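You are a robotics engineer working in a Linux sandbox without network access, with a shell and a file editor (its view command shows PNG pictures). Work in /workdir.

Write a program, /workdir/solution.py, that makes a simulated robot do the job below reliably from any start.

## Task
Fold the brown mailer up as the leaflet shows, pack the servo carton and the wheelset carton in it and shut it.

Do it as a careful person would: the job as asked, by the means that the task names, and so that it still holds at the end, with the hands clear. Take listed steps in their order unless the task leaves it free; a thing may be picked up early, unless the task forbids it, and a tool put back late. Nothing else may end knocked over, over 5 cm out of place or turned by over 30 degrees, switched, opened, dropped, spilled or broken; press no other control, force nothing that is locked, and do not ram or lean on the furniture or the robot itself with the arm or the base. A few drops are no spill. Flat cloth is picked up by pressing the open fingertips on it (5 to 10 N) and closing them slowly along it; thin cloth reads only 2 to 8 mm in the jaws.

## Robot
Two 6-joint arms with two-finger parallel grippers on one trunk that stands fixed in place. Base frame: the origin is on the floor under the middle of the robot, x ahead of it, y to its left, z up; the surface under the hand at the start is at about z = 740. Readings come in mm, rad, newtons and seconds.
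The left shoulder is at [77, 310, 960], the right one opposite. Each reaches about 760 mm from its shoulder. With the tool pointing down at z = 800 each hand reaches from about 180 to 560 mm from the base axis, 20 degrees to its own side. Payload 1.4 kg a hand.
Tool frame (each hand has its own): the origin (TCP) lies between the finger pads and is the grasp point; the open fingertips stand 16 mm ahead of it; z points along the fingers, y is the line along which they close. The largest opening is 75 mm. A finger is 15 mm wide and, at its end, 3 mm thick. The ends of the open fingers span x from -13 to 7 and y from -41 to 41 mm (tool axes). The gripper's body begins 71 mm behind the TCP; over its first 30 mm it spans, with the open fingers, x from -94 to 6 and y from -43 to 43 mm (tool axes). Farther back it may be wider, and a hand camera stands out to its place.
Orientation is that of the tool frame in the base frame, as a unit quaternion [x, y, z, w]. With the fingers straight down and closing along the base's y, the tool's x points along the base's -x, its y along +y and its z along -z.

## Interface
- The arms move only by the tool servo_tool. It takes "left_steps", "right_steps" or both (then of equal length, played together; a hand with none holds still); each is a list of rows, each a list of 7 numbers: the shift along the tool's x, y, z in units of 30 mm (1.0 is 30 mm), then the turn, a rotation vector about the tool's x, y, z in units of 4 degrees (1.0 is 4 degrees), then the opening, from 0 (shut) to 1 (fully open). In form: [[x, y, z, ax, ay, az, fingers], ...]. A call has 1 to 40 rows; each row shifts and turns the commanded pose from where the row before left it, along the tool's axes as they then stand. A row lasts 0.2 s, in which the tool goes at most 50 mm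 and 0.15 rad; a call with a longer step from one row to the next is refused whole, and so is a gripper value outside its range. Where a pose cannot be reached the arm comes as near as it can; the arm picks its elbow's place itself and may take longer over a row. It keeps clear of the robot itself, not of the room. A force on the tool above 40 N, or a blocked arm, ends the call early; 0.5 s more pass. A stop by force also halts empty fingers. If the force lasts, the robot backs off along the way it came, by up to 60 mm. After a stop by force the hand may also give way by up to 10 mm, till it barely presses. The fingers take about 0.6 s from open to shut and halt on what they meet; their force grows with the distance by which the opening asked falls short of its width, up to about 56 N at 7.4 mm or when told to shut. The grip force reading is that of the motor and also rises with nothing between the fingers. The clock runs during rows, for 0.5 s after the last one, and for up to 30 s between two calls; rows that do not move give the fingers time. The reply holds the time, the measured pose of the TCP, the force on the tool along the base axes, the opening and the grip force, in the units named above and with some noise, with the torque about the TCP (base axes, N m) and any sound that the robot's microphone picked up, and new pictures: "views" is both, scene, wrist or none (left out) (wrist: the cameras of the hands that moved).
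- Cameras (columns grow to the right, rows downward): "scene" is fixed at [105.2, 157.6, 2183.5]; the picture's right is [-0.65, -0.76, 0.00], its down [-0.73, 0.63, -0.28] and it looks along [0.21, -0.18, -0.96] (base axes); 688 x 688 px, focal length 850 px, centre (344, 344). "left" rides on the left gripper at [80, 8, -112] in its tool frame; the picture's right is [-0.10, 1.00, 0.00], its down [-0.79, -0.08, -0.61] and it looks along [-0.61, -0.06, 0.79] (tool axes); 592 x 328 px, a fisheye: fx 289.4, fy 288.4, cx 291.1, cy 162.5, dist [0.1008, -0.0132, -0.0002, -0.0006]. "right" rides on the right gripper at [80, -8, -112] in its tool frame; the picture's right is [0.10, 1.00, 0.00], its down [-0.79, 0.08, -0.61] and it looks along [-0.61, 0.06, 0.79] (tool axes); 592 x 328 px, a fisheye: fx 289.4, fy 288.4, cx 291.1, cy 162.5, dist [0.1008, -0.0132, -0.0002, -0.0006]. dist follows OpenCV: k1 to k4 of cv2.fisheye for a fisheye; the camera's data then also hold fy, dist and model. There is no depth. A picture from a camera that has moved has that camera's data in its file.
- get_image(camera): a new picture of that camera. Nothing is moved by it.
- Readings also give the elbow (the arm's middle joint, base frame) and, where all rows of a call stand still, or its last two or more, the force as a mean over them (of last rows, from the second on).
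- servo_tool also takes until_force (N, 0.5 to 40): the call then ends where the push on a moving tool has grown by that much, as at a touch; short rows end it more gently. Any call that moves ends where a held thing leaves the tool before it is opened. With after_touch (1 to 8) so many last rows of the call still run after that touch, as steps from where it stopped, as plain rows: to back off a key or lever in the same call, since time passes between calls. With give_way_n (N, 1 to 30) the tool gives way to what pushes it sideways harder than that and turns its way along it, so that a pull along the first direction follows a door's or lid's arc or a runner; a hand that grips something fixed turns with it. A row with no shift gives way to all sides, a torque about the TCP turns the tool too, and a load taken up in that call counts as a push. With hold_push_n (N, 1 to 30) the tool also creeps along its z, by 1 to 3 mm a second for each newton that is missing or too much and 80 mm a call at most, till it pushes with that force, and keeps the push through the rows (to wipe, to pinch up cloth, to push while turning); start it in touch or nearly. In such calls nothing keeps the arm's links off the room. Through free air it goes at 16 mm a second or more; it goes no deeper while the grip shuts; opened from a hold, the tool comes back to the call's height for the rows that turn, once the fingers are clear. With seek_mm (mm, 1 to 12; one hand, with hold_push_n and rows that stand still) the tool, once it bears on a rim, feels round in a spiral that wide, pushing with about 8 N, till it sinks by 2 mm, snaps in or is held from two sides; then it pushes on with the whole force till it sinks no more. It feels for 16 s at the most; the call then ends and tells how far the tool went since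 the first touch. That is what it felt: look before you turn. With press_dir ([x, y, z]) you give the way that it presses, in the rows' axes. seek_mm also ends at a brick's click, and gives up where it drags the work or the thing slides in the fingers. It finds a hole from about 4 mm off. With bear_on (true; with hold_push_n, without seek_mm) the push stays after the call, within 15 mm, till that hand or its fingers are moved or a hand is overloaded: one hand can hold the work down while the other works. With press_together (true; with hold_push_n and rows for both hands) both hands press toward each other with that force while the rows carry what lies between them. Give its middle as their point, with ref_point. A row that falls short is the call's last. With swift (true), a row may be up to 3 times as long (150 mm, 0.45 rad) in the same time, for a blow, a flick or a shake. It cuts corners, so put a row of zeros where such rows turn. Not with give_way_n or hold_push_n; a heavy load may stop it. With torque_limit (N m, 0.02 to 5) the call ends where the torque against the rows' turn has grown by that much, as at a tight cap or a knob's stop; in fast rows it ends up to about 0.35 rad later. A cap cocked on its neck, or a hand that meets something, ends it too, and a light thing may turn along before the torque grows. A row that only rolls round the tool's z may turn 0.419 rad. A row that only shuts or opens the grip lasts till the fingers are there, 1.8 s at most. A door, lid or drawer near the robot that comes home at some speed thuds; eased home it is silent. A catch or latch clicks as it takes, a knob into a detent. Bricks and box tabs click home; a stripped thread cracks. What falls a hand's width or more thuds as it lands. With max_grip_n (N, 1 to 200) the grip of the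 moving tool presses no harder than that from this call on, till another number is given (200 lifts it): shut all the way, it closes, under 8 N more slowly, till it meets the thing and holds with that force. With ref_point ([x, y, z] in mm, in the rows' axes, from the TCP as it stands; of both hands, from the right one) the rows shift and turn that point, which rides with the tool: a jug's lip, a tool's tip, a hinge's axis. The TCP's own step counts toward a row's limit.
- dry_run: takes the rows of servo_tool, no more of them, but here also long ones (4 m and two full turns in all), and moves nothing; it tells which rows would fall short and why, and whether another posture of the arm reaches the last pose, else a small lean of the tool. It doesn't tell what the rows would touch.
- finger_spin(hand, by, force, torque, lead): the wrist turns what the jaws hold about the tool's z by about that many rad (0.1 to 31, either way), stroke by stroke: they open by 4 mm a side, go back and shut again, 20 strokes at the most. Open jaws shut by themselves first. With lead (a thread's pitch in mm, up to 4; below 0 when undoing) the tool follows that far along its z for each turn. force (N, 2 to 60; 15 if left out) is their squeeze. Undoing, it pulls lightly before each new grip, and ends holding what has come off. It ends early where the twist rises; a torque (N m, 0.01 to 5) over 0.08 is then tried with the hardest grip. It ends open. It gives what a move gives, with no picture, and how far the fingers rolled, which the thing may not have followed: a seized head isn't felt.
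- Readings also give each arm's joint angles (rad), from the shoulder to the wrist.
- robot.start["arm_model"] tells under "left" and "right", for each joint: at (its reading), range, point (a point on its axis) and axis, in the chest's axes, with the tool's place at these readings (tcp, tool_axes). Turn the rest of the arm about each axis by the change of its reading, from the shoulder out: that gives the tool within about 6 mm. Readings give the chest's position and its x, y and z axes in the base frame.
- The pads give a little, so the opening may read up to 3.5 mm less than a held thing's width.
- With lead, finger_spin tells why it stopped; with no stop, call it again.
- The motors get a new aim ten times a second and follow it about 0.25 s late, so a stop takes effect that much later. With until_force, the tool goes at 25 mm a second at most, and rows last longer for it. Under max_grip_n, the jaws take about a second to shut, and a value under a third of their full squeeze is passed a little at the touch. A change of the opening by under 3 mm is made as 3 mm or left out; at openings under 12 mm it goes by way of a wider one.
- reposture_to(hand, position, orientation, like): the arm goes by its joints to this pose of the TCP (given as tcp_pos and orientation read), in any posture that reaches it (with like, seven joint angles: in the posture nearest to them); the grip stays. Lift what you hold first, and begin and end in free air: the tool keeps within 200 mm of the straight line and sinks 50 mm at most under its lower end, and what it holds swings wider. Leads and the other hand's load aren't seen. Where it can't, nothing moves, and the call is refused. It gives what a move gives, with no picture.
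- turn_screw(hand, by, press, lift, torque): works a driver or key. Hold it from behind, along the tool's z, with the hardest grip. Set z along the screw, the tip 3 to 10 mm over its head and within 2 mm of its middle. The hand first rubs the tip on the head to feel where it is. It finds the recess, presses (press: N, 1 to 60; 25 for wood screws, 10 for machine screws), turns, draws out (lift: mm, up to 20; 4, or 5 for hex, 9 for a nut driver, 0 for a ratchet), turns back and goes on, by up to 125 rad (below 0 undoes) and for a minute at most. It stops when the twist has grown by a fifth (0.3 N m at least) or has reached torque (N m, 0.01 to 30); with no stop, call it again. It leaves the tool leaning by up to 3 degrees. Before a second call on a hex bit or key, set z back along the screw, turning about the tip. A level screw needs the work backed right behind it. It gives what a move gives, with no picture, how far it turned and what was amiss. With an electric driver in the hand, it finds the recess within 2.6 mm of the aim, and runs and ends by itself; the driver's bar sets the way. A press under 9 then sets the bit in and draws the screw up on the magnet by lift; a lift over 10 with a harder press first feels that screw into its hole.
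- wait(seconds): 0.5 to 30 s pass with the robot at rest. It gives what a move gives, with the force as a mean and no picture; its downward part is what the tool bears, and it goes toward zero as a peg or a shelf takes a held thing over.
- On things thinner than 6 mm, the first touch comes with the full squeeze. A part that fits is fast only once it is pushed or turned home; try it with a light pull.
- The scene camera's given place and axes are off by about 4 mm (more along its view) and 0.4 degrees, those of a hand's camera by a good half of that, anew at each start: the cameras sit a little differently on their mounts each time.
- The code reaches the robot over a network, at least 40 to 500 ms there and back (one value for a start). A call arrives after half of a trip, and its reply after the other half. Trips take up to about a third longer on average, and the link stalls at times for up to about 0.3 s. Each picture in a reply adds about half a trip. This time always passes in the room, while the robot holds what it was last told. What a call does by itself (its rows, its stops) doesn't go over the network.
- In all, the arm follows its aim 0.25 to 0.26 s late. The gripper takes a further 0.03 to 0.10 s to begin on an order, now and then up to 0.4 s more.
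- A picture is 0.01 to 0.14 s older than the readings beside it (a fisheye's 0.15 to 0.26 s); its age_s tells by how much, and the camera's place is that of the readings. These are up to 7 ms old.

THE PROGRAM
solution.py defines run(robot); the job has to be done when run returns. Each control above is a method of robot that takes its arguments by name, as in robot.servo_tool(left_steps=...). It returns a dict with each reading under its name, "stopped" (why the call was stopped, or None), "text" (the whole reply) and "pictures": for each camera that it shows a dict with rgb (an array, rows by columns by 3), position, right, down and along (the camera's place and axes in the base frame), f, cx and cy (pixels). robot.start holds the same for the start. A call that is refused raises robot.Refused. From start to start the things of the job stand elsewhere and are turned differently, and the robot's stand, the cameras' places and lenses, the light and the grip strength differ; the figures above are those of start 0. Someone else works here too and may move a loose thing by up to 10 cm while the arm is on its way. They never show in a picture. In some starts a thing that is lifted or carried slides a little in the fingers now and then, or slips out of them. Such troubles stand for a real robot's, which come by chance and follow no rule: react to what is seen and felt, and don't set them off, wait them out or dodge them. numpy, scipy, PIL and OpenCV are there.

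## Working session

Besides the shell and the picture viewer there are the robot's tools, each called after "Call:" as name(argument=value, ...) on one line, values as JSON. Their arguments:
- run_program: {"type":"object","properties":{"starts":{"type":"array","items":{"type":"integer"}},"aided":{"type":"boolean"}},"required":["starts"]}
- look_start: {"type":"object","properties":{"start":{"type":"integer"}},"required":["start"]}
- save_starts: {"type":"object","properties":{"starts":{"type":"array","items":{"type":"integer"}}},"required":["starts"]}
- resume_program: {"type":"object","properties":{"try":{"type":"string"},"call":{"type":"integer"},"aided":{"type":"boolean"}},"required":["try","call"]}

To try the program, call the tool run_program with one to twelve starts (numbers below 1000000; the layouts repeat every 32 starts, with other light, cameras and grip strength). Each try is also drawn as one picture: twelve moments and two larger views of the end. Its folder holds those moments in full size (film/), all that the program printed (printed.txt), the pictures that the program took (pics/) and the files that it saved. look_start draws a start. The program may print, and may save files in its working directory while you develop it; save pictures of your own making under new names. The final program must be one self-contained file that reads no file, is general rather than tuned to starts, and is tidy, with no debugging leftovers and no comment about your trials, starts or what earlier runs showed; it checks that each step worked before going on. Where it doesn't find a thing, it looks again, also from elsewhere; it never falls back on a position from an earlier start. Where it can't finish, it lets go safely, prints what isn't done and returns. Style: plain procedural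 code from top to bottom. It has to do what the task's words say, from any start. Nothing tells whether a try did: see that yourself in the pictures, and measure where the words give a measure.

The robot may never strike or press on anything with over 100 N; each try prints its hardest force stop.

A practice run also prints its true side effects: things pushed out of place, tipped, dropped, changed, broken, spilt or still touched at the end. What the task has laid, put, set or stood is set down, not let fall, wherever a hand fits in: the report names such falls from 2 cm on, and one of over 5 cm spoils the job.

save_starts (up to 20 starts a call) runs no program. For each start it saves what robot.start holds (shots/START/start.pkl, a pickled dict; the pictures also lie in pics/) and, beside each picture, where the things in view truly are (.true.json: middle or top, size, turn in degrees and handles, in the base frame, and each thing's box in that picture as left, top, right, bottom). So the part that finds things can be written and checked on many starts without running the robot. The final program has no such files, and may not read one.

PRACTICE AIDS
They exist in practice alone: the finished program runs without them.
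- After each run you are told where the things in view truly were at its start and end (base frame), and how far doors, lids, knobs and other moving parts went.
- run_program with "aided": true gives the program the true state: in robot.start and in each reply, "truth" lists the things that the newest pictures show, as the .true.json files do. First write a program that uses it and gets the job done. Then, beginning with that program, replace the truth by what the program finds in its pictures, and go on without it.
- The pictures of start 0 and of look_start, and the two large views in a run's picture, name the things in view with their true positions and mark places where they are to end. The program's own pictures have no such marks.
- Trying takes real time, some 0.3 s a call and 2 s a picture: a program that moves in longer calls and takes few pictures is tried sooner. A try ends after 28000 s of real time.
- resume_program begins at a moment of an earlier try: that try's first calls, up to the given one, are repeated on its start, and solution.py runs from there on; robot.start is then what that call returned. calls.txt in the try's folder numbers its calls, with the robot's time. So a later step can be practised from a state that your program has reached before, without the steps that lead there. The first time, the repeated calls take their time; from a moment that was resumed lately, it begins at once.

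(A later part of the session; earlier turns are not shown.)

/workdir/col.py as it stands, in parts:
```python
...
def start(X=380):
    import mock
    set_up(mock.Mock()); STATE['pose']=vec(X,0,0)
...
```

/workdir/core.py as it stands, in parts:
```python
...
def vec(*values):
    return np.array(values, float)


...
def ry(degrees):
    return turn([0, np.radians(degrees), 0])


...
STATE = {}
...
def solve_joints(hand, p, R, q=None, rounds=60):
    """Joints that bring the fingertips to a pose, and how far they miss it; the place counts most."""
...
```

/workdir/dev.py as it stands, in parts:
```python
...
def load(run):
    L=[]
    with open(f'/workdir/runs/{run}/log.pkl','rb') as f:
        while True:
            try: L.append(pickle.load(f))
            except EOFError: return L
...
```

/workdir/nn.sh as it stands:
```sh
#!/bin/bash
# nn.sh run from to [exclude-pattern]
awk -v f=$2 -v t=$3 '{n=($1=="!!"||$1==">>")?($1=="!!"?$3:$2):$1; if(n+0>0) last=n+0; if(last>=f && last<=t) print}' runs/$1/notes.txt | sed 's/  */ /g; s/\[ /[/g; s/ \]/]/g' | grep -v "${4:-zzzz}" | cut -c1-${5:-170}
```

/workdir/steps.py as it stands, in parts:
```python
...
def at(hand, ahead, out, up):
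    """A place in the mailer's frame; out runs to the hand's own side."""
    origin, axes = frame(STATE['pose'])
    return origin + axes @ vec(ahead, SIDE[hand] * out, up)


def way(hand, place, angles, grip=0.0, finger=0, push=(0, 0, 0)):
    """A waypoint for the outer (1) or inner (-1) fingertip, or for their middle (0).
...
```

```bash
cd /workdir && for s in 13 25 19; do echo "=== $s"; n=$(grep -n "pinned" runs/052_start$s/notes.txt | tail -1 | cut -d: -f1); tail -n +$n runs/052_start$s/notes.txt | sed 's/  */ /g; s/\[ /[/g; s/ \]/]/g' | cut -c1-230; done
```

```text
=== 13
513 940 pinned l [-0.9 84.9 62.9] f [-0.5 -0.6 -14.]
514 look [420.8 -6.3 -1.2] err [-9.2 -5.3 -0.2] wrong 0 [] l=-1 | BW=89.3 FW=89.9 LBE=90.0 LIW=90.1 LLW=91.6 LOW=90.4 LWT=89.2 RIW=98.3 RLW=91.0 RWT=81.0 TF=83.8
!! stopped 515 stopped in row 11 (right hand): the force on the tool passed its limit at 40 N (the readings are from after th
516 ~ L=-3
517 ~ L=10 BW=91
517 946 lid 15 [430. -1. -1.] pin [-1. 84.8 62.8] r [33.9 -29.6 170.1] f [1.1 -1.1 -5.2] MISS 1.6
518 ~ L=30
518 948 lid 35 [430. -1. -1.] pin [-1. 84.8 62.8] r [0.1 -27.5 157.4] f [1.5 -1.4 -5.1]
519 ~ L=56
519 950 lid 55 [430. -1. -1.] pin [-1. 84.8 62.8] r [-32.1 -25.9 127.1] f [1.9 -0.7 -3.1]
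521 ~ L=27
522 look [420.1 -6.3 -1.3] err [-9.9 -5.3 -0.3] wrong 0 [] l=29 | BW=90.9 FW=89.9 LBE=90.0 LIW=90.1 LLW=91.6 LOW=90.4 LWT=89.8 lid=27.0 RBE=89.5 RIW=98.3 RLW=91.0 RWT=81.0 TF=83.6
524 958 astride r [20.9 -2.6 135.1] f [0.9 -0.6 0.1]
525 ~ L=41
525 959 fork 38 90 w 43 [430. -1. -1.] r [3.7 -2. 125.3] f [0.7 -0.5 -1.8]
526 ~ L=56 TF=94
526 962 fork 48 116 w 34 [430. -1. -1.] r [-12.4 0.2 111.5] f [2.9 -1.8 -4.7]
527 ~ L=63
527 963 fork 58 116 w 37 [430. -1. -1.] r [-15.2 0.8 102.5] f [3.3 -2.2 -5.2]
528 ~ L=73 TF=88
528 964 fork 67 113 w 40 [430. -1. -1.] r [-18.8 1. 90.4] f [4.5 -3. -6.5]
529 ~ L=70 TF=84
529 967 down 72 r [-9.9 -0.6 89.3] f [0. -0.7 -3.1]
530 ~ L=79 TF=79
530 968 down 82 r [-12.1 -0.6 79.3] f [-0.1 -0.9 -2.8]
531 ~ L=83 TF=69
531 970 down 90 r [-12.3 -0.5 74.7] f [-0.2 -0.9 -2.4]
532 ~ L=86 TF=54
532 976 pressed r [-34.8 -0.6 72.6] f [0.7 -1. -9.8]
533 ~ L=53 TF=69
533 980 shut r [-32.8 -2.9 125.9] f [0.4 -0.4 0.1]
537 look [418.8 -7.5 -1.5] err [-11.2 -6.5 -0.5] wrong 391 [-3710, -3476, -6136] tf=57 | LBE=90.0 LIW=90.1 LLW=91.6 LOW=89.6 LWT=89.3 RBE=89.5 RIW=98.3 RLW=91.0 ROW=89.6 RWT=81.0 TF=69.3
539 look [417.6 -8.8 -1.4] err [-12.4 -7.8 -0.4] wrong 280 [-22058, -22142, -21877] tf=70 l=56 | BW=91.0 FW=90.8 LLW=91.6 LOW=89.6 LWT=89.3 lid=52.8 RBE=89.5 RIW=98.3 RLW=91.0 ROW=89.6 RWT=81.0 TF=69.3
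STOP the lid does not stay shut
=== 25
506 884 pinned l [-3. 83.2 60.3] f [-0.7 1. -12.3]
507 look [419.5 3.5 0.4] err [2.5 -0.5 -0.6] wrong 0 [] l=-0 | BW=89.3 FW=89.9 LIW=90.5 LLW=86.9 LOW=90.3 LWT=88.8 RFE=89.5 RIW=97.6 RLW=91.7 RWT=81.7 TF=79.9
509 ~ BW=91 L=14
509 889 lid 15 [417. 4. 1.] pin [-2.7 83.2 59.6] r [36.7 -16.9 146.3] f [-1.7 -0.2 0.9] MISS 3.7
510 ~ L=26
510 890 lid 35 [412. 2. -2.] pin [-3. 81.8 59.6] r [14. -15.8 140.4] f [-2.4 -0.9 -0.1]
511 ~ L=49 LLW=89
511 892 lid 55 [412. 2. -2.] pin [-3. 81.8 59.6] r [-12.7 -19.3 122.5] f [-1.6 -0.8 -1.1]
513 ~ L=23 LLW=87
514 look [413.3 2. -2.1] err [1.3 0. -0.1] wrong 0 [] l=26 | BW=90.9 FW=89.9 LIW=90.5 LLW=87.0 LOW=90.4 LWT=89.0 lid=23.1 RFE=89.5 RIW=97.6 RLW=91.7 RWT=81.7 TF=79.8
516 ~ L=25 TF=86
516 900 astride r [24.9 -3.4 134.1] f [0.2 -0.1 0.3]
517 ~ L=38 LLW=89 TF=93
517 901 fork 38 90 w 43 [411. 2. -2.] r [9.4 -3.5 124.9] f [-0.2 0.1 -1.9]
518 ~ L=56 TF=101
518 903 fork 48 116 w 34 [411. 2. -2.] r [-8.3 -2.3 110.] f [1.8 -0.6 -3.]
519 ~ L=65 TF=96
519 904 fork 58 116 w 38 [411. 2. -2.] r [-13.5 -2.2 98.6] f [1.6 -0.3 -2.]
520 ~ FW=91 L=74 TF=90
520 906 fork 67 113 w 41 [412. 2. -2.] r [-15.4 -2.4 88.7] f [2.5 -1. -3.7]
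521 ~ TF=80
521 908 down 72 r [-5.8 -4.7 87.4] f [-1.3 0.7 -0.6]
522 ~ L=82 TF=76
522 909 down 82 r [-8.4 -4.6 76.6] f [-1. 0.3 -1.4]
523 ~ L=84 TF=67
523 911 down 90 r [-8.4 -5. 74.1] f [-0.7 -0.3 -3.]
524 ~ L=86 TF=48
524 916 pressed r [-28.9 -5. 72.4] f [0.4 -0.7 -10.7]
525 ~ L=54 TF=65
525 921 shut r [-30.1 -3. 121.4] f [-0.6 0.5 2.5]
529 look [411.9 1.7 -2.2] err [0.9 0.7 -0.2] wrong 339 [-2295, -1820, -5183] tf=59 | LIW=90.5 LLW=88.3 LOW=89.6 LWT=88.8 RBE=89.5 RFE=89.5 RIW=97.6 RLW=91.7 ROW=89.6 RWT=81.7 TF=64.7
531 look [412.2 -1.1 -1.8] err [1.2 -2.1 0.2] wrong 141 [-23221, -23281, -23083] tf=66 l=55 | BW=91.0 FW=90.8 LLW=88.3 LOW=89.6 LWT=88.8 lid=53.5 RBE=89.5 RIW=97.6 RLW=91.7 ROW=89.6 RWT=81.7 TF=64.7
STOP the lid does not stay shut
=== 19
682 1376 pinned l [-2.3 85.8 63.1] f [-0.2 -0.9 -13.6]
683 look [426.2 3.3 -1.5] err [-1.8 4.3 0.5] wrong 0 [] l=0 | BW=89.4 FW=90.1 LBE=89.5 LIW=96.8 LLW=91.5 LOW=89.6 LWT=82.5 RIW=98.3 RLW=93.5 RWT=81.0 TF=84.4
685 ~ BW=91 L=12
685 1381 lid 15 [428. -1. -2.] pin [-1.9 84.7 63.5] r [36.5 -18.3 149.4] f [-0.5 -1.3 -2.2] MISS 4.8
686 ~ L=25
686 1383 lid 35 [428. -1. -2.] pin [-1.9 84.7 63.5] r [16. -17.8 142.8] f [-1.5 -1.7 -2.7]
687 ~ L=48
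687 1384 lid 55 [427. -1. -2.] pin [-1.9 84.7 63.5] r [-12.6 -18.9 121.8] f [-0.9 -1.5 -2.7]
689 ~ L=23
690 look [424.6 3.3 -1.1] err [-2.4 4.3 0.9] wrong 0 [] l=26 | BW=90.9 FW=90.1 LBE=89.5 LIW=96.8 LLW=91.5 LOW=89.6 LWT=82.5 lid=23.1 RBE=89.5 RIW=98.4 RLW=93.5 RWT=80.9 TF=84.3
692 1394 astride r [28.7 -6.6 135.5] f [0.5 -0.8 -1.4]
693 ~ TF=92 L=34
693 1396 fork 38 90 w 43 [427. -1. -2.] r [11.4 -7. 127.4] f [0.6 -0.9 -4.7]
694 ~ TF=106 L=50
694 1399 fork 48 116 w 36 [427. -1. -2.] r [-4.1 -6. 112.] f [1.9 -0.8 -4.1]
695 ~ L=56
695 1400 fork 58 116 w 36 [427. -1. -2.] r [-9.7 -5.6 105.] f [2.9 -1.6 -6.1]
696 1402 fork 67 113 w 40 [427. -1. -2.] r [-8.7 -5.4 103.8] f [4.5 -2.9 -8.4]
697 ~ TF=108 L=58
697 1404 down 72 r [2.7 -9.4 94.5] f [-0.5 -0.7 -5.]
698 ~ TF=102 L=75
698 1406 down 82 r [-2.6 -9.2 79.9] f [-0.8 -0.3 -3.2]
699 ~ TF=96 L=83
699 1408 down 90 r [-4.3 -8.8 71.4] f [-0.6 -0.4 -3.6]
700 ~ FW=89 TF=88 L=91
700 1414 pressed r [-29.7 -5.4 62.] f [-0.1 0.1 -7.]
701 ~ TF=90 L=90
701 1419 shut r [-28.2 -7.1 125.1] f [0.3 -0.4 -0.8]
702 ~ TF=99 L=79
705 look [424.1 2.8 -1.5] err [-2.9 3.8 0.5] wrong 0 [4, 302, 38] | LBE=89.5 LIW=96.8 LLW=91.4 LOW=89.6 LWT=82.5 RBE=89.5 RIW=98.4 RLW=93.5 ROW=89.6 RWT=80.8
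707 look [422.1 0. -1.3] err [-4.9 1. 0.7] wrong 181 [-809, -615, -128] l=82 | BW=91.1 FW=89.2 LIW=96.8 LLW=91.4 LOW=89.6 LWT=82.5 lid=79.4 RBE=89.5 RIW=98.4 RLW=93.5 ROW=89.6 RWT=80.8 TF=98.6
STOP the lid does not stay shut
```

```bash
cd /workdir && for s in 049_start15; do echo "=== $s"; n=$(grep -n "pinned" runs/$s/notes.txt | tail -1 | cut -d: -f1); tail -n +$((n-3)) runs/$s/notes.txt | sed 's/  */ /g; s/\[ /[/g; s/ \]/]/g' | cut -c1-230; done; python3 - <<'E'
import dev
for run in ('049_start15','052_start19'):
    L=dev.load(run)
    for i,(n,kw,r) in list(enumerate(L))[-12:]:
        t={x['name'].replace('brown mailer ',''):x.get('now') for x in r.get('truth') or [] if 'now' in x}
        print(run,i,n,round(r['t'],1),{k:round(t[k],1) for k in ('lid','tuck flap','left lid wing','right lid wing','front wall','back wall') if k in t})
E
```

```text
=== 049_start15
515 look [419.6 -1.7 0.3] err [-2.4 0.3 0.3] wrong 0 [59, -3] l=-1 | BW=89.2 FW=89.8 LIW=93.2 LLW=85.1 LOW=89.6 LWT=86.1 RIW=95.4 RLW=86.4 ROW=89.6 RWT=83.9 TF=81.3
520 look [419.9 -1.7 0.] err [-2.1 0.3 0.] wrong 0 [] l=-1 | BW=89.3 FW=89.9 LIW=93.2 LLW=85.1 LOW=89.6 LWT=86.1 RIW=95.4 RLW=86.4 ROW=89.6 RWT=83.9 TF=81.3
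522 look [419.9 -1.7 0.] err [-2.1 0.3 0.] wrong 0 [] l=-1 | LIW=93.2 LLW=85.1 LOW=89.6 LWT=86.1 RIW=95.4 RLW=86.4 ROW=89.6 RWT=83.9
529 936 pinned l [-4.8 83.3 63.4] f [-0.7 0.4 -13.] MISS 6.1
530 look [419.4 -0.6 0.] err [-2.6 1.4 0.] wrong 1 [] l=-1 | BW=89.3 FW=89.9 LFE=90.0 LIW=93.2 LLW=85.1 LOW=90.4 LWT=86.2 RIW=95.4 RLW=86.4 RWT=83.9 TF=81.3
532 ~ BW=91 L=14
532 941 lid 15 [422. -2. 0.] pin [-4.8 82. 63.3] r [38.8 26. 149.9] f [-1.2 -1. -0.7] MISS 2.4
533 ~ LWT=89 LIW=91 L=25
533 942 lid 35 [413. -4. -5.] pin [-4.7 80.1 63.5] r [11.6 13.8 143.9] f [-1.6 -0.8 -2.]
534 ~ L=49 LLW=89 RLW=88
534 944 lid 55 [412. -4. -5.] pin [-5. 80.2 62.8] r [-17.7 -7.7 125.3] f [-0.8 -0.7 -3.3]
536 ~ L=24 LLW=86 RLW=86 TF=88
536 949 astride r [25.4 -3.5 136.7] f [0.5 -0.7 -1.1]
537 ~ L=34 LLW=88 TF=102
537 950 fork 38 90 w 43 [412. -4. -5.] r [6.4 -4.2 126.4] f [0.4 -0.3 -3.2]
538 ~ L=50 RLW=88 TF=112
538 952 fork 48 116 w 35 [412. -4. -5.] r [-9.7 -4.1 113.3] f [2.5 -0.9 -4.5]
539 ~ L=60 TF=118
539 954 fork 58 116 w 36 [412. -4. -5.] r [-12.5 -3.6 101.2] f [1.6 -0.5 -3.1]
540 ~ L=67 TF=114
540 956 fork 67 113 w 40 [412. -4. -5.] r [-15.1 -4.1 92.4] f [3.2 -1.4 -5.2]
541 ~ L=66 TF=106
541 957 down 72 r [-5.4 -6.7 90.9] f [-1.1 0.8 -1.5]
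542 ~ L=79 TF=99
542 959 down 82 r [-8.4 -7.1 79.2] f [-0.7 0.4 -1.8]
543 ~ L=87 TF=93
543 960 down 90 r [-9.3 -6.9 71.6] f [-0.6 0.2 -2.]
544 ~ L=91 TF=88
544 966 pressed r [-32.4 -5.1 66.2] f [-0.1 0.5 -6.4]
545 970 shut r [-31.9 -3.6 124.] f [-0. 0.2 1.2]
049_start15 537 servo_tool 950.2 {'lid': 34.0, 'tuck flap': 102.0, 'left lid wing': 88.4, 'right lid wing': 87.3, 'front wall': 89.9, 'back wall': 90.8}
049_start15 538 servo_tool 952.3 {'lid': 50.4, 'tuck flap': 112.0, 'left lid wing': 88.9, 'right lid wing': 88.2, 'front wall': 89.9, 'back wall': 91.0}
049_start15 539 servo_tool 954.2 {'lid': 60.0, 'tuck flap': 118.1, 'left lid wing': 88.8, 'right lid wing': 88.5, 'front wall': 89.9, 'back wall': 91.2}
049_start15 540 servo_tool 955.5 {'lid': 67.3, 'tuck flap': 114.3, 'left lid wing': 88.6, 'right lid wing': 88.6, 'front wall': 89.9, 'back wall': 91.1}
049_start15 541 servo_tool 957.4 {'lid': 65.6, 'tuck flap': 105.5, 'left lid wing': 88.6, 'right lid wing': 88.6, 'front wall': 89.9, 'back wall': 90.9}
049_start15 542 servo_tool 958.8 {'lid': 78.6, 'tuck flap': 99.3, 'left lid wing': 88.4, 'right lid wing': 88.9, 'front wall': 89.9, 'back wall': 90.9}
049_start15 543 servo_tool 960.5 {'lid': 86.6, 'tuck flap': 92.9, 'left lid wing': 88.2, 'right lid wing': 89.0, 'front wall': 89.5, 'back wall': 90.9}
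049_start15 544 servo_tool 966.0 {'lid': 91.4, 'tuck flap': 88.2, 'left lid wing': 88.1, 'right lid wing': 89.1, 'front wall': 89.2, 'back wall': 91.2}
049_start15 545 servo_tool 970.4 {'lid': 91.3, 'tuck flap': 88.3, 'left lid wing': 88.1, 'right lid wing': 89.1, 'front wall': 89.2, 'back wall': 91.2}
049_start15 546 servo_tool 972.5 {'lid': 91.3, 'tuck flap': 88.3, 'left lid wing': 88.1, 'right lid wing': 89.1, 'front wall': 89.2, 'back wall': 91.2}
049_start15 547 servo_tool 974.3 {'lid': 91.3, 'tuck flap': 88.3, 'right lid wing': 89.1, 'front wall': 89.2, 'back wall': 91.2}
049_start15 548 servo_tool 978.6 {'right lid wing': 89.1}
052_start19 698 servo_tool 1406.3 {'lid': 74.7, 'tuck flap': 102.0, 'left lid wing': 91.4, 'right lid wing': 93.5, 'front wall': 90.1, 'back wall': 91.2}
052_start19 699 servo_tool 1408.2 {'lid': 83.3, 'tuck flap': 95.9, 'left lid wing': 91.4, 'right lid wing': 93.5, 'front wall': 89.7, 'back wall': 91.2}
052_start19 700 servo_tool 1414.0 {'lid': 91.4, 'tuck flap': 88.3, 'left lid wing': 91.4, 'right lid wing': 93.5, 'front wall': 89.2, 'back wall': 91.2}
052_start19 701 servo_tool 1418.7 {'lid': 90.0, 'tuck flap': 89.6, 'left lid wing': 91.4, 'right lid wing': 93.5, 'front wall': 89.2, 'back wall': 91.1}
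052_start19 702 servo_tool 1421.0 {'lid': 79.4, 'tuck flap': 98.6, 'left lid wing': 91.4, 'right lid wing': 93.5, 'front wall': 89.2, 'back wall': 91.1}
052_start19 703 servo_tool 1423.0 {'lid': 79.4, 'tuck flap': 98.6, 'left lid wing': 91.4, 'right lid wing': 93.5, 'front wall': 89.2, 'back wall': 91.1}
052_start19 704 servo_tool 1427.5 {'left lid wing': 91.4, 'right lid wing': 93.5}Traceback (most recent call last):
  File "<stdin>", line 6, in <module>
KeyError: 't'
```

```bash
cd /workdir && ls runs/052_start19/ runs/052_start19/film | head -40; tail -30 runs/052_start19/printed.txt | cut -c1-300; python3 - <<'E'
import dev
L=dev.load('052_start19')
for x in L[-2][2].get('truth') or []:
    print({k:v for k,v in x.items() if k not in('box','handles')})
E
```

```text
runs/052_start19/:
calls.txt
film
film.png
log.pkl
notes.txt
pics
printed.txt
solution.py

runs/052_start19/film:
00_0s.png
01_1229s.png
02_1292s.png
03_1324s.png
04_1346s.png
05_1362s.png
06_1385s.png
07_1399s.png
08_1406s.png
09_1419s.png
10_1428s.png
11_1444s.png
Stopped, because the lid does not stay shut. Not done: the lid is not shut.
{'name': 'brown mailer', 'centre': [427.0, -1.0, 741.0], 'size': [176.0, 108.0, 3.0], 'yaw': -92.0, 'tilt': 0, 'foot_top_z': [740.0, 743.0]}
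{'name': 'servo carton', 'centre': [431.0, 26.0, 753.0], 'size': [72.0, 44.0, 20.0], 'yaw': 178.0, 'tilt': 0, 'foot_top_z': [743.0, 763.0]}
{'name': 'brown mailer left wall top', 'centre': [430.0, 84.0, 807.0], 'moves': 'turns', 'axis': [1.0, -0.04, 0.0], 'pivot': [430.0, 88.0, 807.0], 'now': 82.5, 'shut_open': [90.0, 0.0]}
{'name': 'brown mailer right wall top', 'centre': [424.0, -86.0, 807.0], 'moves': 'turns', 'axis': [-1.0, 0.04, 0.0], 'pivot': [424.0, -89.0, 807.0], 'now': 80.8, 'shut_open': [90.0, 0.0]}
{'name': 'brown mailer left outer wall', 'centre': [430.0, 88.0, 774.0], 'moves': 'turns', 'axis': [1.0, -0.04, 0.0], 'pivot': [430.0, 87.0, 741.0], 'now': 89.6, 'shut_open': [90.0, 0.0]}
{'name': 'brown mailer right outer wall', 'centre': [424.0, -89.0, 774.0], 'moves': 'turns', 'axis': [-1.0, 0.04, 0.0], 'pivot': [424.0, -89.0, 741.0], 'now': 89.6, 'shut_open': [90.0, 0.0]}
{'name': 'brown mailer left lid wing', 'centre': [427.0, 76.0, 792.0], 'moves': 'turns', 'axis': [-0.99, 0.04, 0.17], 'pivot': [432.0, 76.0, 815.0], 'now': 91.4, 'shut_open': [90.0, 0.0]}
{'name': 'brown mailer right lid wing', 'centre': [421.0, -76.0, 792.0], 'moves': 'turns', 'axis': [0.99, -0.04, -0.17], 'pivot': [427.0, -78.0, 815.0], 'now': 93.5, 'shut_open': [90.0, 0.0]}
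{'name': 'brown mailer left inner wall', 'centre': [430.0, 81.0, 775.0], 'moves': 'turns', 'axis': [1.0, -0.04, 0.0], 'pivot': [430.0, 81.0, 807.0], 'now': 96.8, 'shut_open': [90.0, 0.0]}
{'name': 'brown mailer right inner wall', 'centre': [424.0, -82.0, 776.0], 'moves': 'turns', 'axis': [-1.0, 0.04, 0.0], 'pivot': [424.0, -83.0, 808.0], 'now': 98.4, 'shut_open': [90.0, 0.0]}
{'name': 'brown mailer right back ear', 'centre': [453.0, -87.0, 772.0], 'moves': 'turns', 'axis': [0.02, 0.0, -1.0], 'pivot': [477.0, -88.0, 775.0], 'now': 89.5, 'shut_open': [90.0, 0.0]}
```

```bash
cd /workdir && n=$(grep -n "clamped" runs/052_start2/notes.txt | head -1 | cut -d: -f1); tail -n +$((n-22)) runs/052_start2/notes.txt | sed 's/  */ /g; s/\[ /[/g; s/ \]/]/g' | cut -c1-210 | head -75
```

```text
449 ~ BW=91 LLW=13
449 820 20 polar 14 38 short [-1.1 -1.9 -0.] lead [-0.7 -1.3 -0.] give [-0.1 0.4 -1.3]
450 ~ LLW=23
450 821 40 polar 29 37 short [1.5 1.8 1.9] lead [0.3 -0.1 1.3] give [1.2 0.6 -1.3]
451 ~ L=7 LLW=42
451 822 60 polar 47 39 short [0.3 2.7 0.5] lead [0.5 1.8 1.7] give [1.4 0.1 -1.2]
452 ~ L=3 LLW=80
452 823 80 polar 77 44 short [-5.6 -4.2 0.] lead [-3.4 -1.1 1.7] give [1.3 -0.4 -1.2]
453 ~ L=1 LLW=93
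453 824 100 polar 88 38 short [0.9 1.1 0.7] lead [-2.8 -0.4 2.2] give [1.1 -0.8 -1.1]
454 ~ BW=90 L=-1 LLW=115
454 826 120 polar 111 36 short [1.6 -1.2 -1.5] lead [-1.6 -1.2 1.2] give [0.4 -1.1 -0.8]
455 ~ BW=89 L=-3 LLW=128
455 827 140 polar 125 35 short [3.2 2. 2.] lead [0.6 0.2 2.6] give [-0.1 -1.2 -0.8]
456 ~ L=-4 LLW=152
456 828 160 polar 150 34 short [3.1 -1.4 -1.9] lead [2.8 -0.8 1.3] give [-0.5 -1.1 -0.8]
457 ~ LLW=156
457 835 flap polar 153 36 l [37.6 44.4 106.8] f [1.8 -0.9 0.5]
458 ~ L=-1 LLW=92
460 look [424.7 -6.8 -2.3] err [6.7 4.2 -0.3] wrong 0 [1262, 388] l=-0 rlw=-1 | BW=89.3 FW=90.4 LBE=89.5 LIW=90.3 LOW=89.6 LWT=89.1 RBE=89.5 RIW=99.2 ROW=89.7 RWT=80.0
465 look [424.3 -7.3 -2.1] err [6.3 2.7 -0.1] wrong 0 [] l=-0 rlw=-1 | FW=90.5 LBE=89.5 LIW=90.3 LLW=91.7 LOW=89.6 LWT=89.1 RBE=89.5 RIW=99.2 ROW=89.7 RWT=80.0
470 ~ L=-3
470 858 clamped 2.8 r [54.9 56.1 118.5] f [0.5 0. 0.]
476 ~ TF=12
476 868 18 polar -4 33 short [11.8 8.6 2.3] lead [6. 6. 1.6] give [0.8 1.9 0.2]
477 ~ TF=38
477 869 36 polar 30 40 short [4.2 0.7 1.4] lead [6. 6.5 2.6] give [2.3 2.1 0.4]
478 ~ TF=64
478 870 54 polar 58 49 short [-3.8 -7.7 -1.5] lead [3.4 1.1 1.6] give [2.8 1.4 0.5]
479 ~ TF=77
479 872 72 polar 72 50 short [-5.2 -5.2 -3.8] lead [-0.3 -2.5 -1.1] give [2.8 0.4 0.4]
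480 ~ L=-1 TF=92
480 874 90 polar 88 49 short [-5.3 -4.4 -1.4] lead [-4. -5.6 -2.1] give [1.6 -0.5 0.2]
481 ~ L=2 TF=99
481 876 108 polar 97 48 short [-5.8 3.9 -0.4] lead [-6. -2.9 -2.4] give [-0.8 0. -0.2]
482 ~ L=9 TF=100
482 877 126 polar 102 46 short [-3.1 18.1 -0.2] lead [-6. 9.8 -2.5] give [-3.7 4.6 -1.]
483 ~ L=27 TF=104
483 879 145 polar 123 35 short [5.2 24. -0.2] lead [-2.4 16. -2.6] give [-4.7 17. 1.5]
484 ~ RWT=85 RIW=95 RLW=-6 L=54 TF=108
484 886 flap polar 170 34 l [51.9 -14.6 137.1] f [5.3 0.6 -4.4]
485 ~ RLW=-2 L=40 TF=63
486 ~ L=29
487 ~ L=26
489 ~ L=23
491 look [414.3 -25.2 10.7] err [6.3 2.8 -0.3] wrong 0 [0] l=23 rlw=0 | FW=90.4 LBE=89.5 LIW=90.3 LLW=91.5 LOW=89.6 LWT=89.1 RBE=89.5 RIW=94.8 ROW=89.6 RWT=84.5 TF=63.0
494 ~ TF=62
496 ~ BW=90 RLW=1 L=9
496 912 clamped 2.4 r [63.5 52.7 124.6] f [-0.9 0.7 -0.5] MISS 8.9
501 920 18 polar 28 35 short [7.3 -11.9 -2.] lead [5.1 -8.3 -1.4] give [0. 0. 0.]
502 921 36 polar 49 45 short [-1.5 -15.7 5.5] lead [4.1 -16. 2.5] give [0. 0.1 0.]
503 922 54 polar 55 48 short [-5.9 -6.6 3.2] lead [-0.1 -16. 4.7] give [0. 0.1 0.]
504 ~ TF=71
504 924 72 polar 65 47 short [-4.6 -0. -0.7] lead [-3.2 -16. 4.2] give [0.4 0.2 -0.8]
505 ~ TF=84
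505 926 90 polar 85 49 short [-6.2 -0.6 3.1] lead [-6. -16. 6.4] give [0.5 0.2 -0.8]
506 ~ L=12 TF=89
506 928 108 polar 98 50 short [-7.3 5.1 3.5] lead [-6. -12.5 8.] give [-0.2 1.6 -0.8]
507 ~ L=14 TF=103
507 929 126 polar 118 51 short [-9.2 4.8 4.6] lead [-6. -9.1 8.] give [-0.9 2.8 -0.7]
508 ~ L=16 TF=118
508 931 145 polar 136 54 short [-11.2 7.3 6.2] lead [-6. -4. 8.] give [0.1 4.5 -0.8]
509 ~ L=18 TF=122
509 938 flap polar 140 56 l [22.6 0.1 128.2] f [3.3 -0.3 0.3]
510 ~ RLW=-0 TF=67
511 ~ L=16
516 look [417.5 -17.5 14.9] err [6.5 2.5 0.9] wrong 0 [0] l=17 rlw=1 | FW=90.4 LBE=89.5 LIW=90.4 LLW=91.4 LOW=89.6 LWT=89.0 lid=15.0 RBE=89.5 RIW=94.9 ROW=89.6 RWT=84.4 TF=67.1
519 ~ L=4
519 961 clamped 2.2 r [55.8 55.7 119.8] f [0.6 0.4 0.] MISS 12.2
520 ~ L=5
523 ~ L=6
524 968 18 polar 28 36 short [7.1 -12.7 -1.2] lead [5. -8.9 -0.8] give [0.3 -0.4 0.]
525 970 36 polar 50 45 short [-1.8 -17.5 4.8] lead [3.7 -16. 2.5] give [0.2 -0.5 0.]
526 971 54 polar 57 46 short [-4.3 -8.9 2.5] lead [0.7 -16. 4.2] give [-0. -0.5 0.]
527 ~ TF=73
```

```bash
cd /workdir && cat sheet.py | head -40; python3 - <<'E'
import dev,numpy as np
L=dev.load('052_start2')
for i in range(470,487):
    n,kw,r=L[i]
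    t={x['name'].replace('brown mailer ',''):x for x in r.get('truth') or []}
    m=t.get('brown mailer')
    print(i,m and (m['centre'],m['yaw'],m['tilt']),{k[:4]:round(t[k]['now'],1) for k in ('lid','tuck flap','left lid wing','back wall') if k in t},'w',r.get('right_width'),r.get('right_grip_force'),'FL',r.get('left_contact_force'),'FR',r.get('right_contact_force'))
E
```

```text
import sys,dev,cv2,numpy as np,core
# usage: sheet.py run first last [cams] [cols]
run=sys.argv[1];a=int(sys.argv[2]);b=int(sys.argv[3]);cams=sys.argv[4] if len(sys.argv)>4 else 'slr';cols=int(sys.argv[5]) if len(sys.argv)>5 else 4
pick=[int(x) for x in sys.argv[6].split(',')] if len(sys.argv)>6 else None
L=dev.load(run);T=[]
W=1600//cols;H=W*3//4 if 's' in cams else W*328//592
for n,(name,kw,r) in enumerate(L):
    if not a<=n<=b or (pick and n not in pick): continue
    for k,p in dev.unpack(r).get('pictures',{}).items():
        if k[0] not in cams: continue
        im=p['rgb'][...,::-1].copy()
        if k=='scene':
            c=core.project(p,core.camera_of(p),np.array([400,0,780.]));c2=core.project(p,core.camera_of(p),np.array([500,0,780.]))
            s=W/np.linalg.norm(c2-c)/5.6; ang=np.degrees(np.arctan2(*(c2-c)[::-1]))+90
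            M=cv2.getRotationMatrix2D(tuple(c),ang,s);M[:,2]+=np.array([W/2,H*.58])-c
            im=cv2.warpAffine(im,M,(W,H),flags=cv2.INTER_CUBIC)
        else:
            im=cv2.resize(im,(W,W*328//592),interpolation=cv2.INTER_AREA if W<592 else cv2.INTER_CUBIC); im=np.vstack([im,np.zeros((H-len(im),W,3),'u1')])
        im=np.uint8(255*(im/255.)**.8)
        cv2.putText(im,f'{n}{k[0]}',(3,18),0,.6,(0,0,255),2);T.append(im)
T+=[T[0]*0]*(-len(T)%cols)
cv2.imwrite('v/a.png',np.vstack([np.hstack(T[i:i+cols]) for i in range(0,len(T),cols)]))
470 ([416.0, -10.0, 742.0], -93.0, 0) {'lid': -2.8, 'tuck': -0.0, 'left': 91.6, 'back': 89.4} w 2.8 15.0 FL [4.5, 0.2, 0.1] FR [-6.4, 2.0, 1.2]
471 ([417.0, -10.0, 742.0], -93.0, 0) {'lid': -2.7, 'tuck': -0.0, 'left': 91.6, 'back': 89.4} w 2.0 54.3 FL [3.4, 0.4, -0.7] FR [-2.2, -2.4, 7.6]
472 ([417.0, -10.0, 742.0], -93.0, 0) {'lid': -2.7, 'tuck': -0.0, 'left': 91.6, 'back': 89.4} w 2.0 53.9 FL [-7.7, -1.2, -1.4] FR [-3.7, -0.1, 7.5]
473 ([417.0, -10.0, 742.0], -93.0, 0) {'lid': -2.6, 'tuck': -0.0, 'left': 91.6, 'back': 89.4} w 2.0 54.1 FL [-9.5, 2.6, -1.9] FR [-2.0, 0.1, 7.0]
474 ([417.0, -10.0, 742.0], -93.0, 0) {'lid': -2.6, 'tuck': -0.0, 'left': 91.6, 'back': 89.4} w 2.0 54.2 FL [-8.3, 1.6, -1.0] FR [-3.5, -0.9, 8.1]
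475 ([417.0, -10.0, 742.0], -93.0, 0) {'lid': -2.6, 'tuck': -0.0, 'left': 91.6, 'back': 89.4} w 2.0 53.7 FL [10.1, -2.8, 0.1] FR [-4.2, -0.3, 7.8]
476 ([415.0, -11.0, 742.0], -92.0, 0) {'lid': -2.2, 'tuck': 11.8, 'left': 91.6, 'back': 89.4} w 2.2 54.1 FL [12.2, -2.5, -0.2] FR [-5.0, -1.5, 8.5]
477 ([415.0, -11.0, 742.0], -92.0, 0) {'lid': -2.1, 'tuck': 37.8, 'left': 91.6, 'back': 89.4} w 2.2 54.1 FL [-3.2, 2.0, 0.2] FR [-4.4, -2.0, 8.0]
478 ([415.0, -11.0, 742.0], -92.0, 0) {'lid': -2.2, 'tuck': 63.9, 'left': 91.6, 'back': 89.4} w 2.2 53.9 FL [-7.5, 2.2, 2.2] FR [-3.8, -1.8, 8.1]
479 ([415.0, -11.0, 742.0], -92.0, 0) {'lid': -2.2, 'tuck': 77.1, 'left': 91.6, 'back': 89.4} w 2.0 53.8 FL [-9.2, 3.4, 0.2] FR [-2.6, -1.7, 7.3]
480 ([415.0, -10.0, 743.0], -92.0, 1) {'lid': -0.9, 'tuck': 92.3, 'left': 91.6, 'back': 89.4} w 2.0 54.1 FL [6.1, -3.3, 4.2] FR [-3.1, -2.1, 6.8]
481 ([416.0, -10.0, 745.0], -92.0, 4) {'lid': 2.3, 'tuck': 98.8, 'left': 91.6, 'back': 89.4} w 2.0 53.8 FL [5.2, -5.0, 5.6] FR [-0.7, -1.0, 6.8]
482 ([417.0, -10.0, 750.0], -93.0, 9) {'lid': 9.0, 'tuck': 100.1, 'left': 91.6, 'back': 89.4} w 2.0 53.9 FL [2.4, -2.0, 6.8] FR [-0.6, 1.1, 6.1]
483 ([422.0, -12.0, 765.0], -95.0, 25) {'lid': 26.6, 'tuck': 104.1, 'left': 91.6, 'back': 89.4} w 2.2 53.9 FL [-1.9, -0.5, 7.3] FR [0.5, 1.2, 2.4]
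484 ([431.0, -21.0, 788.0], -99.0, 50) {'lid': 53.7, 'tuck': 107.8, 'left': 91.6, 'back': 89.3} w 2.4 54.4 FL [-10.1, 2.1, 6.6] FR [3.5, 1.0, 0.8]
485 ([403.0, -16.0, 780.0], -95.0, 42) {'lid': 40.5, 'tuck': 63.3, 'left': 91.6, 'back': 89.3} w 2.0 54.1 FL [8.6, 0.3, 1.2] FR [2.2, -1.1, 2.9]
486 ([397.0, -14.0, 770.0], -94.0, 32) {'lid': 28.8, 'tuck': 63.3, 'left': 91.6, 'back': 89.3} w 2.0 53.6 FL [9.7, 0.2, 1.8] FR [-2.4, -0.6, 0.4]
```

```bash
cd /workdir && sed -n 1,60p col.py; sed -n 1,30p selfc.py
```

```text
"""Offline clearance between the grippers, the table and the card."""
from core import *
import steps, selfc
def cloud(hand,grip):
    parts={}
    for f,nm in ((1,'outer'),(-1,'inner')):
        P=[]
        for z in np.r_[16:-71:-3.]:
            back=np.interp(z,[-71,-55,-35,16],[-90,-90,-50,-4]); th=np.interp(z,[-71,-60,-27,-7,16],[25,25,13,6.5,2])
            for x in np.linspace(back,8,max(3,int((8-back)/6))):
                for y in (0,th): P.append((x,f*SIDE[hand]*(37.5*grip+y),z))
        P=np.array(P); parts[nm+'-tip']=P[P[:,2]>0]; parts[nm]=P[P[:,2]<=0]
    box=lambda a,b:np.stack(np.meshgrid(*[np.linspace(l,h,int((h-l)/8)+2) for l,h in zip(a,b)]),-1).reshape(-1,3)
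    parts['body']=np.vstack([box((-96,-46,-118),(6,46,-71)),box((-80,-32,-150),(-8,32,-118))])
    parts['cam']=np.vstack([box((64,-15,-142),(106,30,-96)),box((0,-5,-146),(70,15,-130))])*[1,SIDE[hand],1]
    return parts
def world(hand,w):
    o,A=frame(STATE['pose']); p,R,g=w[:3]
    return {k:((P-TIP)@R.T+p-o)@A for k,P in cloud(hand,g).items()}
def dist(P,name,placed,rad=0):
    R,t=placed[name]; Q=(P-t)@R; poly=PANELS[name][3]
    a=poly[None]; b=np.roll(poly,-1,0)[None]; q=Q[:,None,:2]
    s=np.clip(((q-a)*(b-a)).sum(-1)/((b-a)**2).sum(-1),0,1); d=np.linalg.norm(q-a-s[...,None]*(b-a),axis=-1).min(1)
    cross=((a[...,1]>q[...,1])!=(b[...,1]>q[...,1]))&(q[...,0]<a[...,0]+(q[...,1]-a[...,1])*(b-a)[...,0]/((b-a)[...,1]+1e-9))
    d[cross.sum(1)%2==1]=0
    return np.hypot(d,np.maximum(np.abs(Q[:,2]-1.5)-1.5,0)).__sub__(rad).min()
def ab(n): return ''.join(w[0] for w in n.split()).upper() if ' ' in n else n
def check(ws,folds,lim=8,tag=''):
    placed=fold_up(folds); out=[]; Q={}; W={h:world(h,w) for h,w in ws.items()}
    for h,parts in W.items():
        q,m=solve_joints(h,*ws[h][:2]); o=[]
        if m>.5: o.append(f'MISS{m:.0f}')
        for k,P in parts.items():
            near=[f'{ab(n)}{d:.0f}' for n in PANELS if (d:=dist(P,n,placed))<lim]
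            if P[:,2].min()<lim: near.append(f'T{P[:,2].min():.0f}')
            if near: o.append(k+':'+','.join(near))
        B=selfc.balls(h,q,ws[h][2]); Q[h]=q; oo,A=frame(STATE['pose']); k=selfc.FR>0
        near=[f'{ab(n)}{d:.0f}' for n in PANELS if (d:=dist((B[k]-oo)@A,n,placed,selfc.RAD[k]))<lim+10]
        if near: o.append('arm:'+','.join(near))
        x=(B[:,0]-selfc.RAD)[(np.abs(B[:,1])<170)&(B[:,2]<1000)]
        if len(x) and x.min()<170: o.append(f'BODY{x.min():.0f}')
        out.append(h[0]+str(np.degrees(q).round().astype(int).tolist())+' '+' '.join(o))
    if len(W)==2:
        out.append('gap%.0f %s'%selfc.gap(Q['left'],ws['left'][2],Q['right'],ws['right'][2]))
    print(tag,' | '.join(out))
def draw(scenes,name='v/a.png',size=400):
    rows=[]
    for ws,folds in scenes:
        placed=fold_up(folds); ims=[]
        for V in (np.array([[0,-1,0],[-1,0,0],[0,0,1.]]),np.array([[0,-1,0],[0,0,-1],[-1,0,0.]]),np.array([[1,0,0],[0,0,-1],[0,-1,0.]])):
            im=np.full((size*3//4,size,3),255,'u1'); s=size/520; c=np.array([size/2,size*(.45 if V[1,0] else .7)])
            f=lambda P:np.int32((P@V.T)[:,:2]*s+c)
            for h,w in ws.items():
                for k,P in world(h,w).items(): cv2.polylines(im,[cv2.convexHull(f(P))],1,(200,0,0) if h=='left' else (0,0,200),1)
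            for n,(R,t) in placed.items():
                cv2.polylines(im,[f(np.c_[PANELS[n][3],np.full(len(PANELS[n][3]),1.5)]@R.T+t)],1,(0,120,0),1)
            ims.append(im)
        rows.append(np.hstack(ims))
    cv2.imwrite(name,np.vstack(rows))
def start(X=380):
"""Capsule model of the robot's own arm-to-arm check (offline design aid)."""
import numpy as np, core, os
from core import *
def frames(hand,q):
    p,R,a,P=nominal_pose(hand,q,True); s=SIDE[hand]; M=np.diag([1,s,1.])
    def fr(x,z): y=np.cross(z,x); return np.c_[x,y,z]@M
    f=P[3]-P[2]; f-=a[3]*(f@a[3]); f/=np.linalg.norm(f)
    c5=P[4]+a[4]*((P[5]-P[4])@a[4])
    return np.array([np.c_[R@M,p],np.c_[fr(-a[4],-a[5]),c5],np.c_[fr(-a[4],np.cross(a[3],-a[4])*-1),P[3]],np.c_[fr(np.cross(a[3],f),f),P[3]]])
Z=np.load('/workdir/spheres.npy'); FR=Z[:,0].astype(int); RAD=Z[:,5]
def balls(hand,q,g):
    F=frames(hand,q)[FR]; loc=Z[:,2:5].copy(); loc[:,1]+=Z[:,1]*37.5*g
    return np.einsum('cij,cj->ci',F[...,:3],loc)+F[...,3]
def gap(ql,gl,qr,gr):
    G=np.linalg.norm(balls('left',ql,gl)[:,None]-balls('right',qr,gr),axis=-1)-RAD[:,None]-RAD
    i,j=np.unravel_index(G.argmin(),G.shape); nm=lambda k:'tip' if Z[k,1] else ['tool','l5','l4','fore'][FR[k]]
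    return G.min(),nm(i)+'/'+nm(j)
```

```bash
cd /workdir && cat > t1.py <<'E'
import col
from col import *
from steps import *
col.start(417)
STATE['pose']=vec(417,0,0)
def on_tuck(hand,lid,tuck,lean,flip,rho=32,out=55,grip=0):
    a,b=np.radians(lid),np.radians(lid+tuck)
    u=54-104.5*np.sin(a)-rho*np.sin(b); z=66.5+104.5*np.cos(a)+rho*np.cos(b)
    R0=way(hand,(0,0,0),(0,lean,90) if not flip else (0,-lean,-90))[1]
    return at(hand,u,out,z), ry(-(lid+tuck))@R0, grip, np.zeros(3)
for flip in (0,1):
  for lean in (55,70,85):
    print('flip',flip,'lean',lean)
    q=None
    for lid,tuck in ((0,0),(0,40),(0,80),(0,125)):
        w=on_tuck('right',lid,tuck,lean,flip)
        q,m=solve_joints('right',w[0],w[1],q)
        print('  ',lid,tuck,np.degrees(q).round(),round(m,1))
E
python3 t1.py
```

```text
flip 0 lean 55
   0 0 [ 16.  30.  82.  46.  38. -63.] 0.0
   0 40 [ 22.   7. 130. -13.  52. -69.] 0.0
   0 80 [ 27.  27. 154. -84.  61. -85.] 0.0
   0 125 [  19.   39.  148.  -86.   45. -116.] 32.4
flip 0 lean 70
   0 0 [ 12.  28.  95.  27.  23. -58.] 0.0
   0 40 [ 15.  13. 131. -25.  32. -68.] 0.0
   0 80 [ 18.  31. 149. -84.  38. -85.] 0.0
   0 125 [  14.   45.  141.  -86.   28. -116.] 27.1
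flip 0 lean 85
   0 0 [  9.  29. 111. -22.  11. -28.] 0.0
   0 40 [ 11.  25. 131. -50.  15. -55.] 0.0
   0 80 [ 12.  37. 140. -83.  17. -83.] 0.0
   0 125 [  11.   50.  133.  -86.   15. -116.] 21.7
flip 1 lean 55
   0 0 [ 10.  34.  93.  40.  36. 107.] 0.0
   0 40 [ 11.  20. 126. -17.  43. 103.] 0.0
   0 80 [ 13.  34. 142. -78.  48.  93.] 0.0
   0 125 [ 11.  42. 134. -86.  37.  59.] 20.7
flip 1 lean 70
   0 0 [  8.  37. 100.  22.  22. 113.] 0.0
   0 40 [  9.  31. 122. -27.  27. 105.] 0.0
   0 80 [  9.  40. 130. -74.  29.  93.] 0.0
   0 125 [  9.  46. 126. -86.  25.  60.] 10.4
flip 1 lean 85
   0 0 [  8.  44. 100.  11.   8. 116.] 5.2
   0 40 [  8.  43. 115. -44.  12. 116.] 1.3
   0 80 [  8.  48. 117. -71.  13.  96.] 0.0
   0 125 [  8.  51. 116. -86.  13.  64.] 1.0
```

```bash
cd /workdir && ./nn.sh 052_start2 531 700 "polar\|~" 200 | head -50
```

```text
539 look [416.2 -19.5 19.1] err [5.2 3.5 0.1] wrong 0 [0] l=12 rlw=1 | FW=90.4 LBE=89.5 LIW=90.4 LLW=91.3 LOW=89.6 LWT=89.0 RBE=89.5 RIW=95.0 ROW=89.6 RWT=84.4 TF=76.3
547 1015 pinched 0.0 l [-53.9 50.5 45.2] f [-0.1 0.8 1.8] MISS 12.2
551 look [453.8 -64.8 21.6] err [5.8 4.2 -0.4] wrong 0 [] l=19 rlw=0 | FW=90.4 LIW=90.4 LLW=91.2 LOW=89.6 LWT=89.0 lid=18.4 RBE=89.5 RIW=95.0 ROW=89.6 RWT=84.4 TF=76.5
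557 1033 pinched 0.0 l [-50.7 50.8 45.4] f [0.2 0.2 0.2]
561 look [490.3 -110.3 26.7] err [6.3 3.7 -0.3] wrong 0 [] l=17 rlw=0 | BW=90.0 FW=90.4 LLW=91.1 LOW=89.6 LWT=88.9 lid=15.7 RBE=89.5 RIW=95.0 ROW=89.6 RWT=84.3 TF=71.8
567 1051 pinched 0.0 l [-50.8 51.4 46.5] f [-0. 0.2 -0.3]
571 look [529. -153.6 31.1] err [6. 2.4 0.1] wrong 0 [] l=19 rlw=-0 | FW=90.4 LIW=90.5 LLW=91.1 LOW=89.6 LWT=88.9 lid=17.8 RBE=89.5 RIW=95.1 ROW=89.6 RWT=84.3 TF=75.4
577 1068 pinched 0.0 l [-48.8 51.6 45.7] f [0. -0.4 -1.1]
581 look [570.2 -191.8 36.4] err [6.2 3.2 -0.6] wrong 0 [] l=19 rlw=-1 | BW=90.1 FW=90.4 LBE=89.5 LIW=90.5 LLW=91.0 LOW=89.6 LWT=88.9 lid=18.3 RIW=95.1 ROW=89.6 RWT=84.2 TF=76.5
STOP the front wall could not be gripped
```

```bash
cd /workdir && cp steps.py steps052.py && cp core.py core052.py && cat sub.py setrun.sh; for s in 2 13 19 25; do echo "== $s"; n=$(grep -n "^packed" runs/052_start$s/notes.txt | tail -1 | cut -d: -f1); tail -n +$n runs/052_start$s/notes.txt | grep -v "~" | head -6 | sed 's/  */ /g' | cut -c1-110;  tail -n +$n runs/052_start$s/notes.txt | grep -B1 -A1 "flap polar" | sed 's/  */ /g' | cut -c1-90 | grep -v "^--"; done
```

```text
def sub(fn,a,b,n=1):
    s=open(fn).read(); assert s.count(a)>=1,(fn,a); assert n==0 or s.count(a)==n,(fn,a,s.count(a)); open(fn,'w').write(s.replace(a,b))
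def fn(file,name,new):
    """replace a top-level function"""
    import re
    s=open(file).read(); m=re.search(r'^def %s\(.*?(?=^\S)'%name,s+'\nX',re.S|re.M); assert m,name
    open(file,'w').write(s[:m.start()]+(new.strip('\n')+'\n\n\n' if new.strip() else '')+s[m.end():])
#!/bin/bash
# setrun.sh [run call] : writes the dev wrapper
if [ -n "$1" ]; then A="robot,'$1',$2"; else A="robot"; fi
cat > /workdir/solution.py <<G
import sys; sys.path.insert(0,'/workdir')
import steps
from dev import Rec
def run(robot):
    steps.run(Rec($A) if hasattr(robot,'dry_run') else robot)
G
== 2
packed [array([ 1.3, -24.6])]
434 look [422.4 -7.3 -2. ] err [6.4 2.7 0. ] wrong 0 [] l=-0 llw=-0 rlw=0 | LBE=89.5 LIW=90.3 LOW=89.6 LWT=89.
442 812 pinched 2.8 r [-54.5 49.9 46.7] f [ 0.2 -0.3 -0.4]
444 look [423.7 -6.5 -2.3] err [ 6.7 4.5 -0.3] wrong 0 [] l=-0 llw=0 rlw=-2 | BW=89.4 FW=90.5 LBE=89.5 LIW=90.
449 820 20 polar 14 38 short [-1.1 -1.9 -0. ] lead [-0.7 -1.3 -0. ] give [-0.1 0.4 -1.3]
450 821 40 polar 29 37 short [1.5 1.8 1.9] lead [ 0.3 -0.1 1.3] give [ 1.2 0.6 -1.3]
457 ~ LLW=156
457 835 flap polar 153 36 l [ 37.6 44.4 106.8] f [ 1.8 -0.9 0.5]
458 ~ L=-1 LLW=92
484 ~ RWT=85 RIW=95 RLW=-6 L=54 TF=108
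484 886 flap polar 170 34 l [ 51.9 -14.6 137.1] f [ 5.3 0.6 -4.4]
485 ~ RLW=-2 L=40 TF=63
509 ~ L=18 TF=122
509 938 flap polar 140 56 l [ 22.6 0.1 128.2] f [ 3.3 -0.3 0.3]
510 ~ RLW=-0 TF=67
532 ~ L=24
532 986 flap polar 143 41 l [ 33.2 -3.2 137.8] f [ 3.5 -1.4 -2.3]
533 ~ L=21 TF=76
== 13
packed [array([ 1.2, -32.4])]
417 look [421.1 -4. -1.2] err [-9.9 -6. -0.2] wrong 0 [] l=-1 llw=-1 rlw=0 | LBE=89.8 LIW=90.1 LOW=89.6 LWT=89
425 784 pinched 2.7 r [-52.7 49.1 50.2] f [ 0.5 -1.1 -2. ]
427 look [422.4 -4.5 -1.2] err [-9.6 -5.5 -0.2] wrong 0 [] l=-1 llw=-0 rlw=0 | BW=89.4 FW=89.9 LIW=90.1 LOW=89
432 793 20 polar 14 38 short [ 0.2 -0.6 5.7] lead [ 0.1 -0.4 4. ] give [ 0.8 1.2 -0.1]
433 794 40 polar 27 38 short [ 2.7 4.1 -1.6] lead [2. 2.5 2.9] give [ 2.5 1.9 -0.4]
440 ~ LLW=155
440 808 flap polar 154 38 l [ 37.6 43.2 104.5] f [ 1.7 -1.5 -0.5]
441 ~ L=-2 LLW=92
466 ~ TF=142
466 858 flap polar 138 42 l [ 29.7 -3.8 140. ] f [ 2.5 1.1 -0.3]
467 ~ TF=84
495 904 160 polar 153 35 short [ 1.9 -2.3 1.2] lead [ 3.9 -3.2 -0.9] give [-0.1 -0.7 0.6]
496 910 flap polar 154 36 r [ 38.3 44.6 105.4] f [ 1.7 -1.3 0.4]
497 ~ RLW=91 L=-1
== 19
packed [array([ 4. , -22.9])]
582 look [425.4 3.6 0.3] err [-0.6 3.6 0.3] wrong 0 [] l=0 llw=2 rlw=1 | LBE=89.5 LIW=96.7 LOW=89.6 LWT=82.6 R
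590 1196 pinched 2.7 r [-56.7 51.6 45.4] f [ 0.3 -0.3 0.4]
596 look [420.4 0.3 -1. ] err [-1.6 3.3 0. ] wrong 0 [] l=0 llw=0 rlw=-0 | BW=89.4 FW=90.4 LBE=89.5 LIW=96.7 L
601 1212 20 polar 16 39 short [-1.6 -3.5 2.2] lead [-1.1 -2.4 1.5] give [ 0.2 -0. -0.6]
602 1214 40 polar 25 37 short [ 1.4 3.3 -0.8] lead [-0.2 -0.1 1. ] give [ 0.2 -0.1 -0.5]
609 ~ LLW=155
609 1229 flap polar 158 36 l [ 40.1 43.3 105.1] f [ 2.3 -2. -0.9]
610 ~ LLW=92 L=-2
635 1278 145 polar 135 47 short [-3.4 0.9 1.8] lead [-2.4 -5.3 5.4] give [ 0.8 -1.6 -0.8]
636 1285 flap polar 136 42 l [ 28.4 -4.5 140.9] f [ 2.1 -0.1 -1.2]
637 ~ TF=85
665 1336 160 polar 155 38 short [-0. -2.9 -0.6] lead [ 1.7 -5.2 0.2] give [ 0.7 -0. 0.2]
666 1343 flap polar 155 38 r [ 38. 43. 105.7] f [0.7 0.7 1.2]
667 ~ BW=89 L=-1 RLW=94
== 25
packed [array([ -0.8, -22.7])]
407 look [419.2 -9.8 -2. ] err [ 3.2 -0.8 -0. ] wrong 0 [] l=-0 llw=1 rlw=2 | LIW=90.5 LOW=89.6 LWT=88.9 RBE=8
415 733 pinched 2.8 r [-52.5 49.5 47.7] f [-0.2 0.3 1.3]
421 look [419.4 -1.2 -0.2] err [ 2.4 -0.2 -0.2] wrong 1 [] l=-0 llw=1 rlw=1 | BW=89.5 FW=89.8 LIW=90.5 LOW=89.
426 745 20 polar 17 38 short [-1.2 -3.9 3.9] lead [-0.8 -2.7 2.8] give [-0.4 -0.2 0.1]
427 746 40 polar 24 37 short [1.6 4.3 0.5] lead [0.3 0.2 3.1] give [ 0. 0.4 -0. ]
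434 ~ LLW=148
434 760 flap polar 155 34 l [ 39.4 46. 106.7] f [ 1. -0.8 -0.1]
435 ~ BW=89 L=-2 LWT=89 LLW=87
459 ~ TF=135
459 806 flap polar 142 44 l [ 30.9 -2.1 135.7] f [0.7 1.2 2.4]
460 ~ TF=80
489 ~ RLW=156
489 856 flap polar 156 37 r [ 38.8 42.9 104. ] f [ 0.9 -0.2 0. ]
490 ~ RLW=92 L=-1
```

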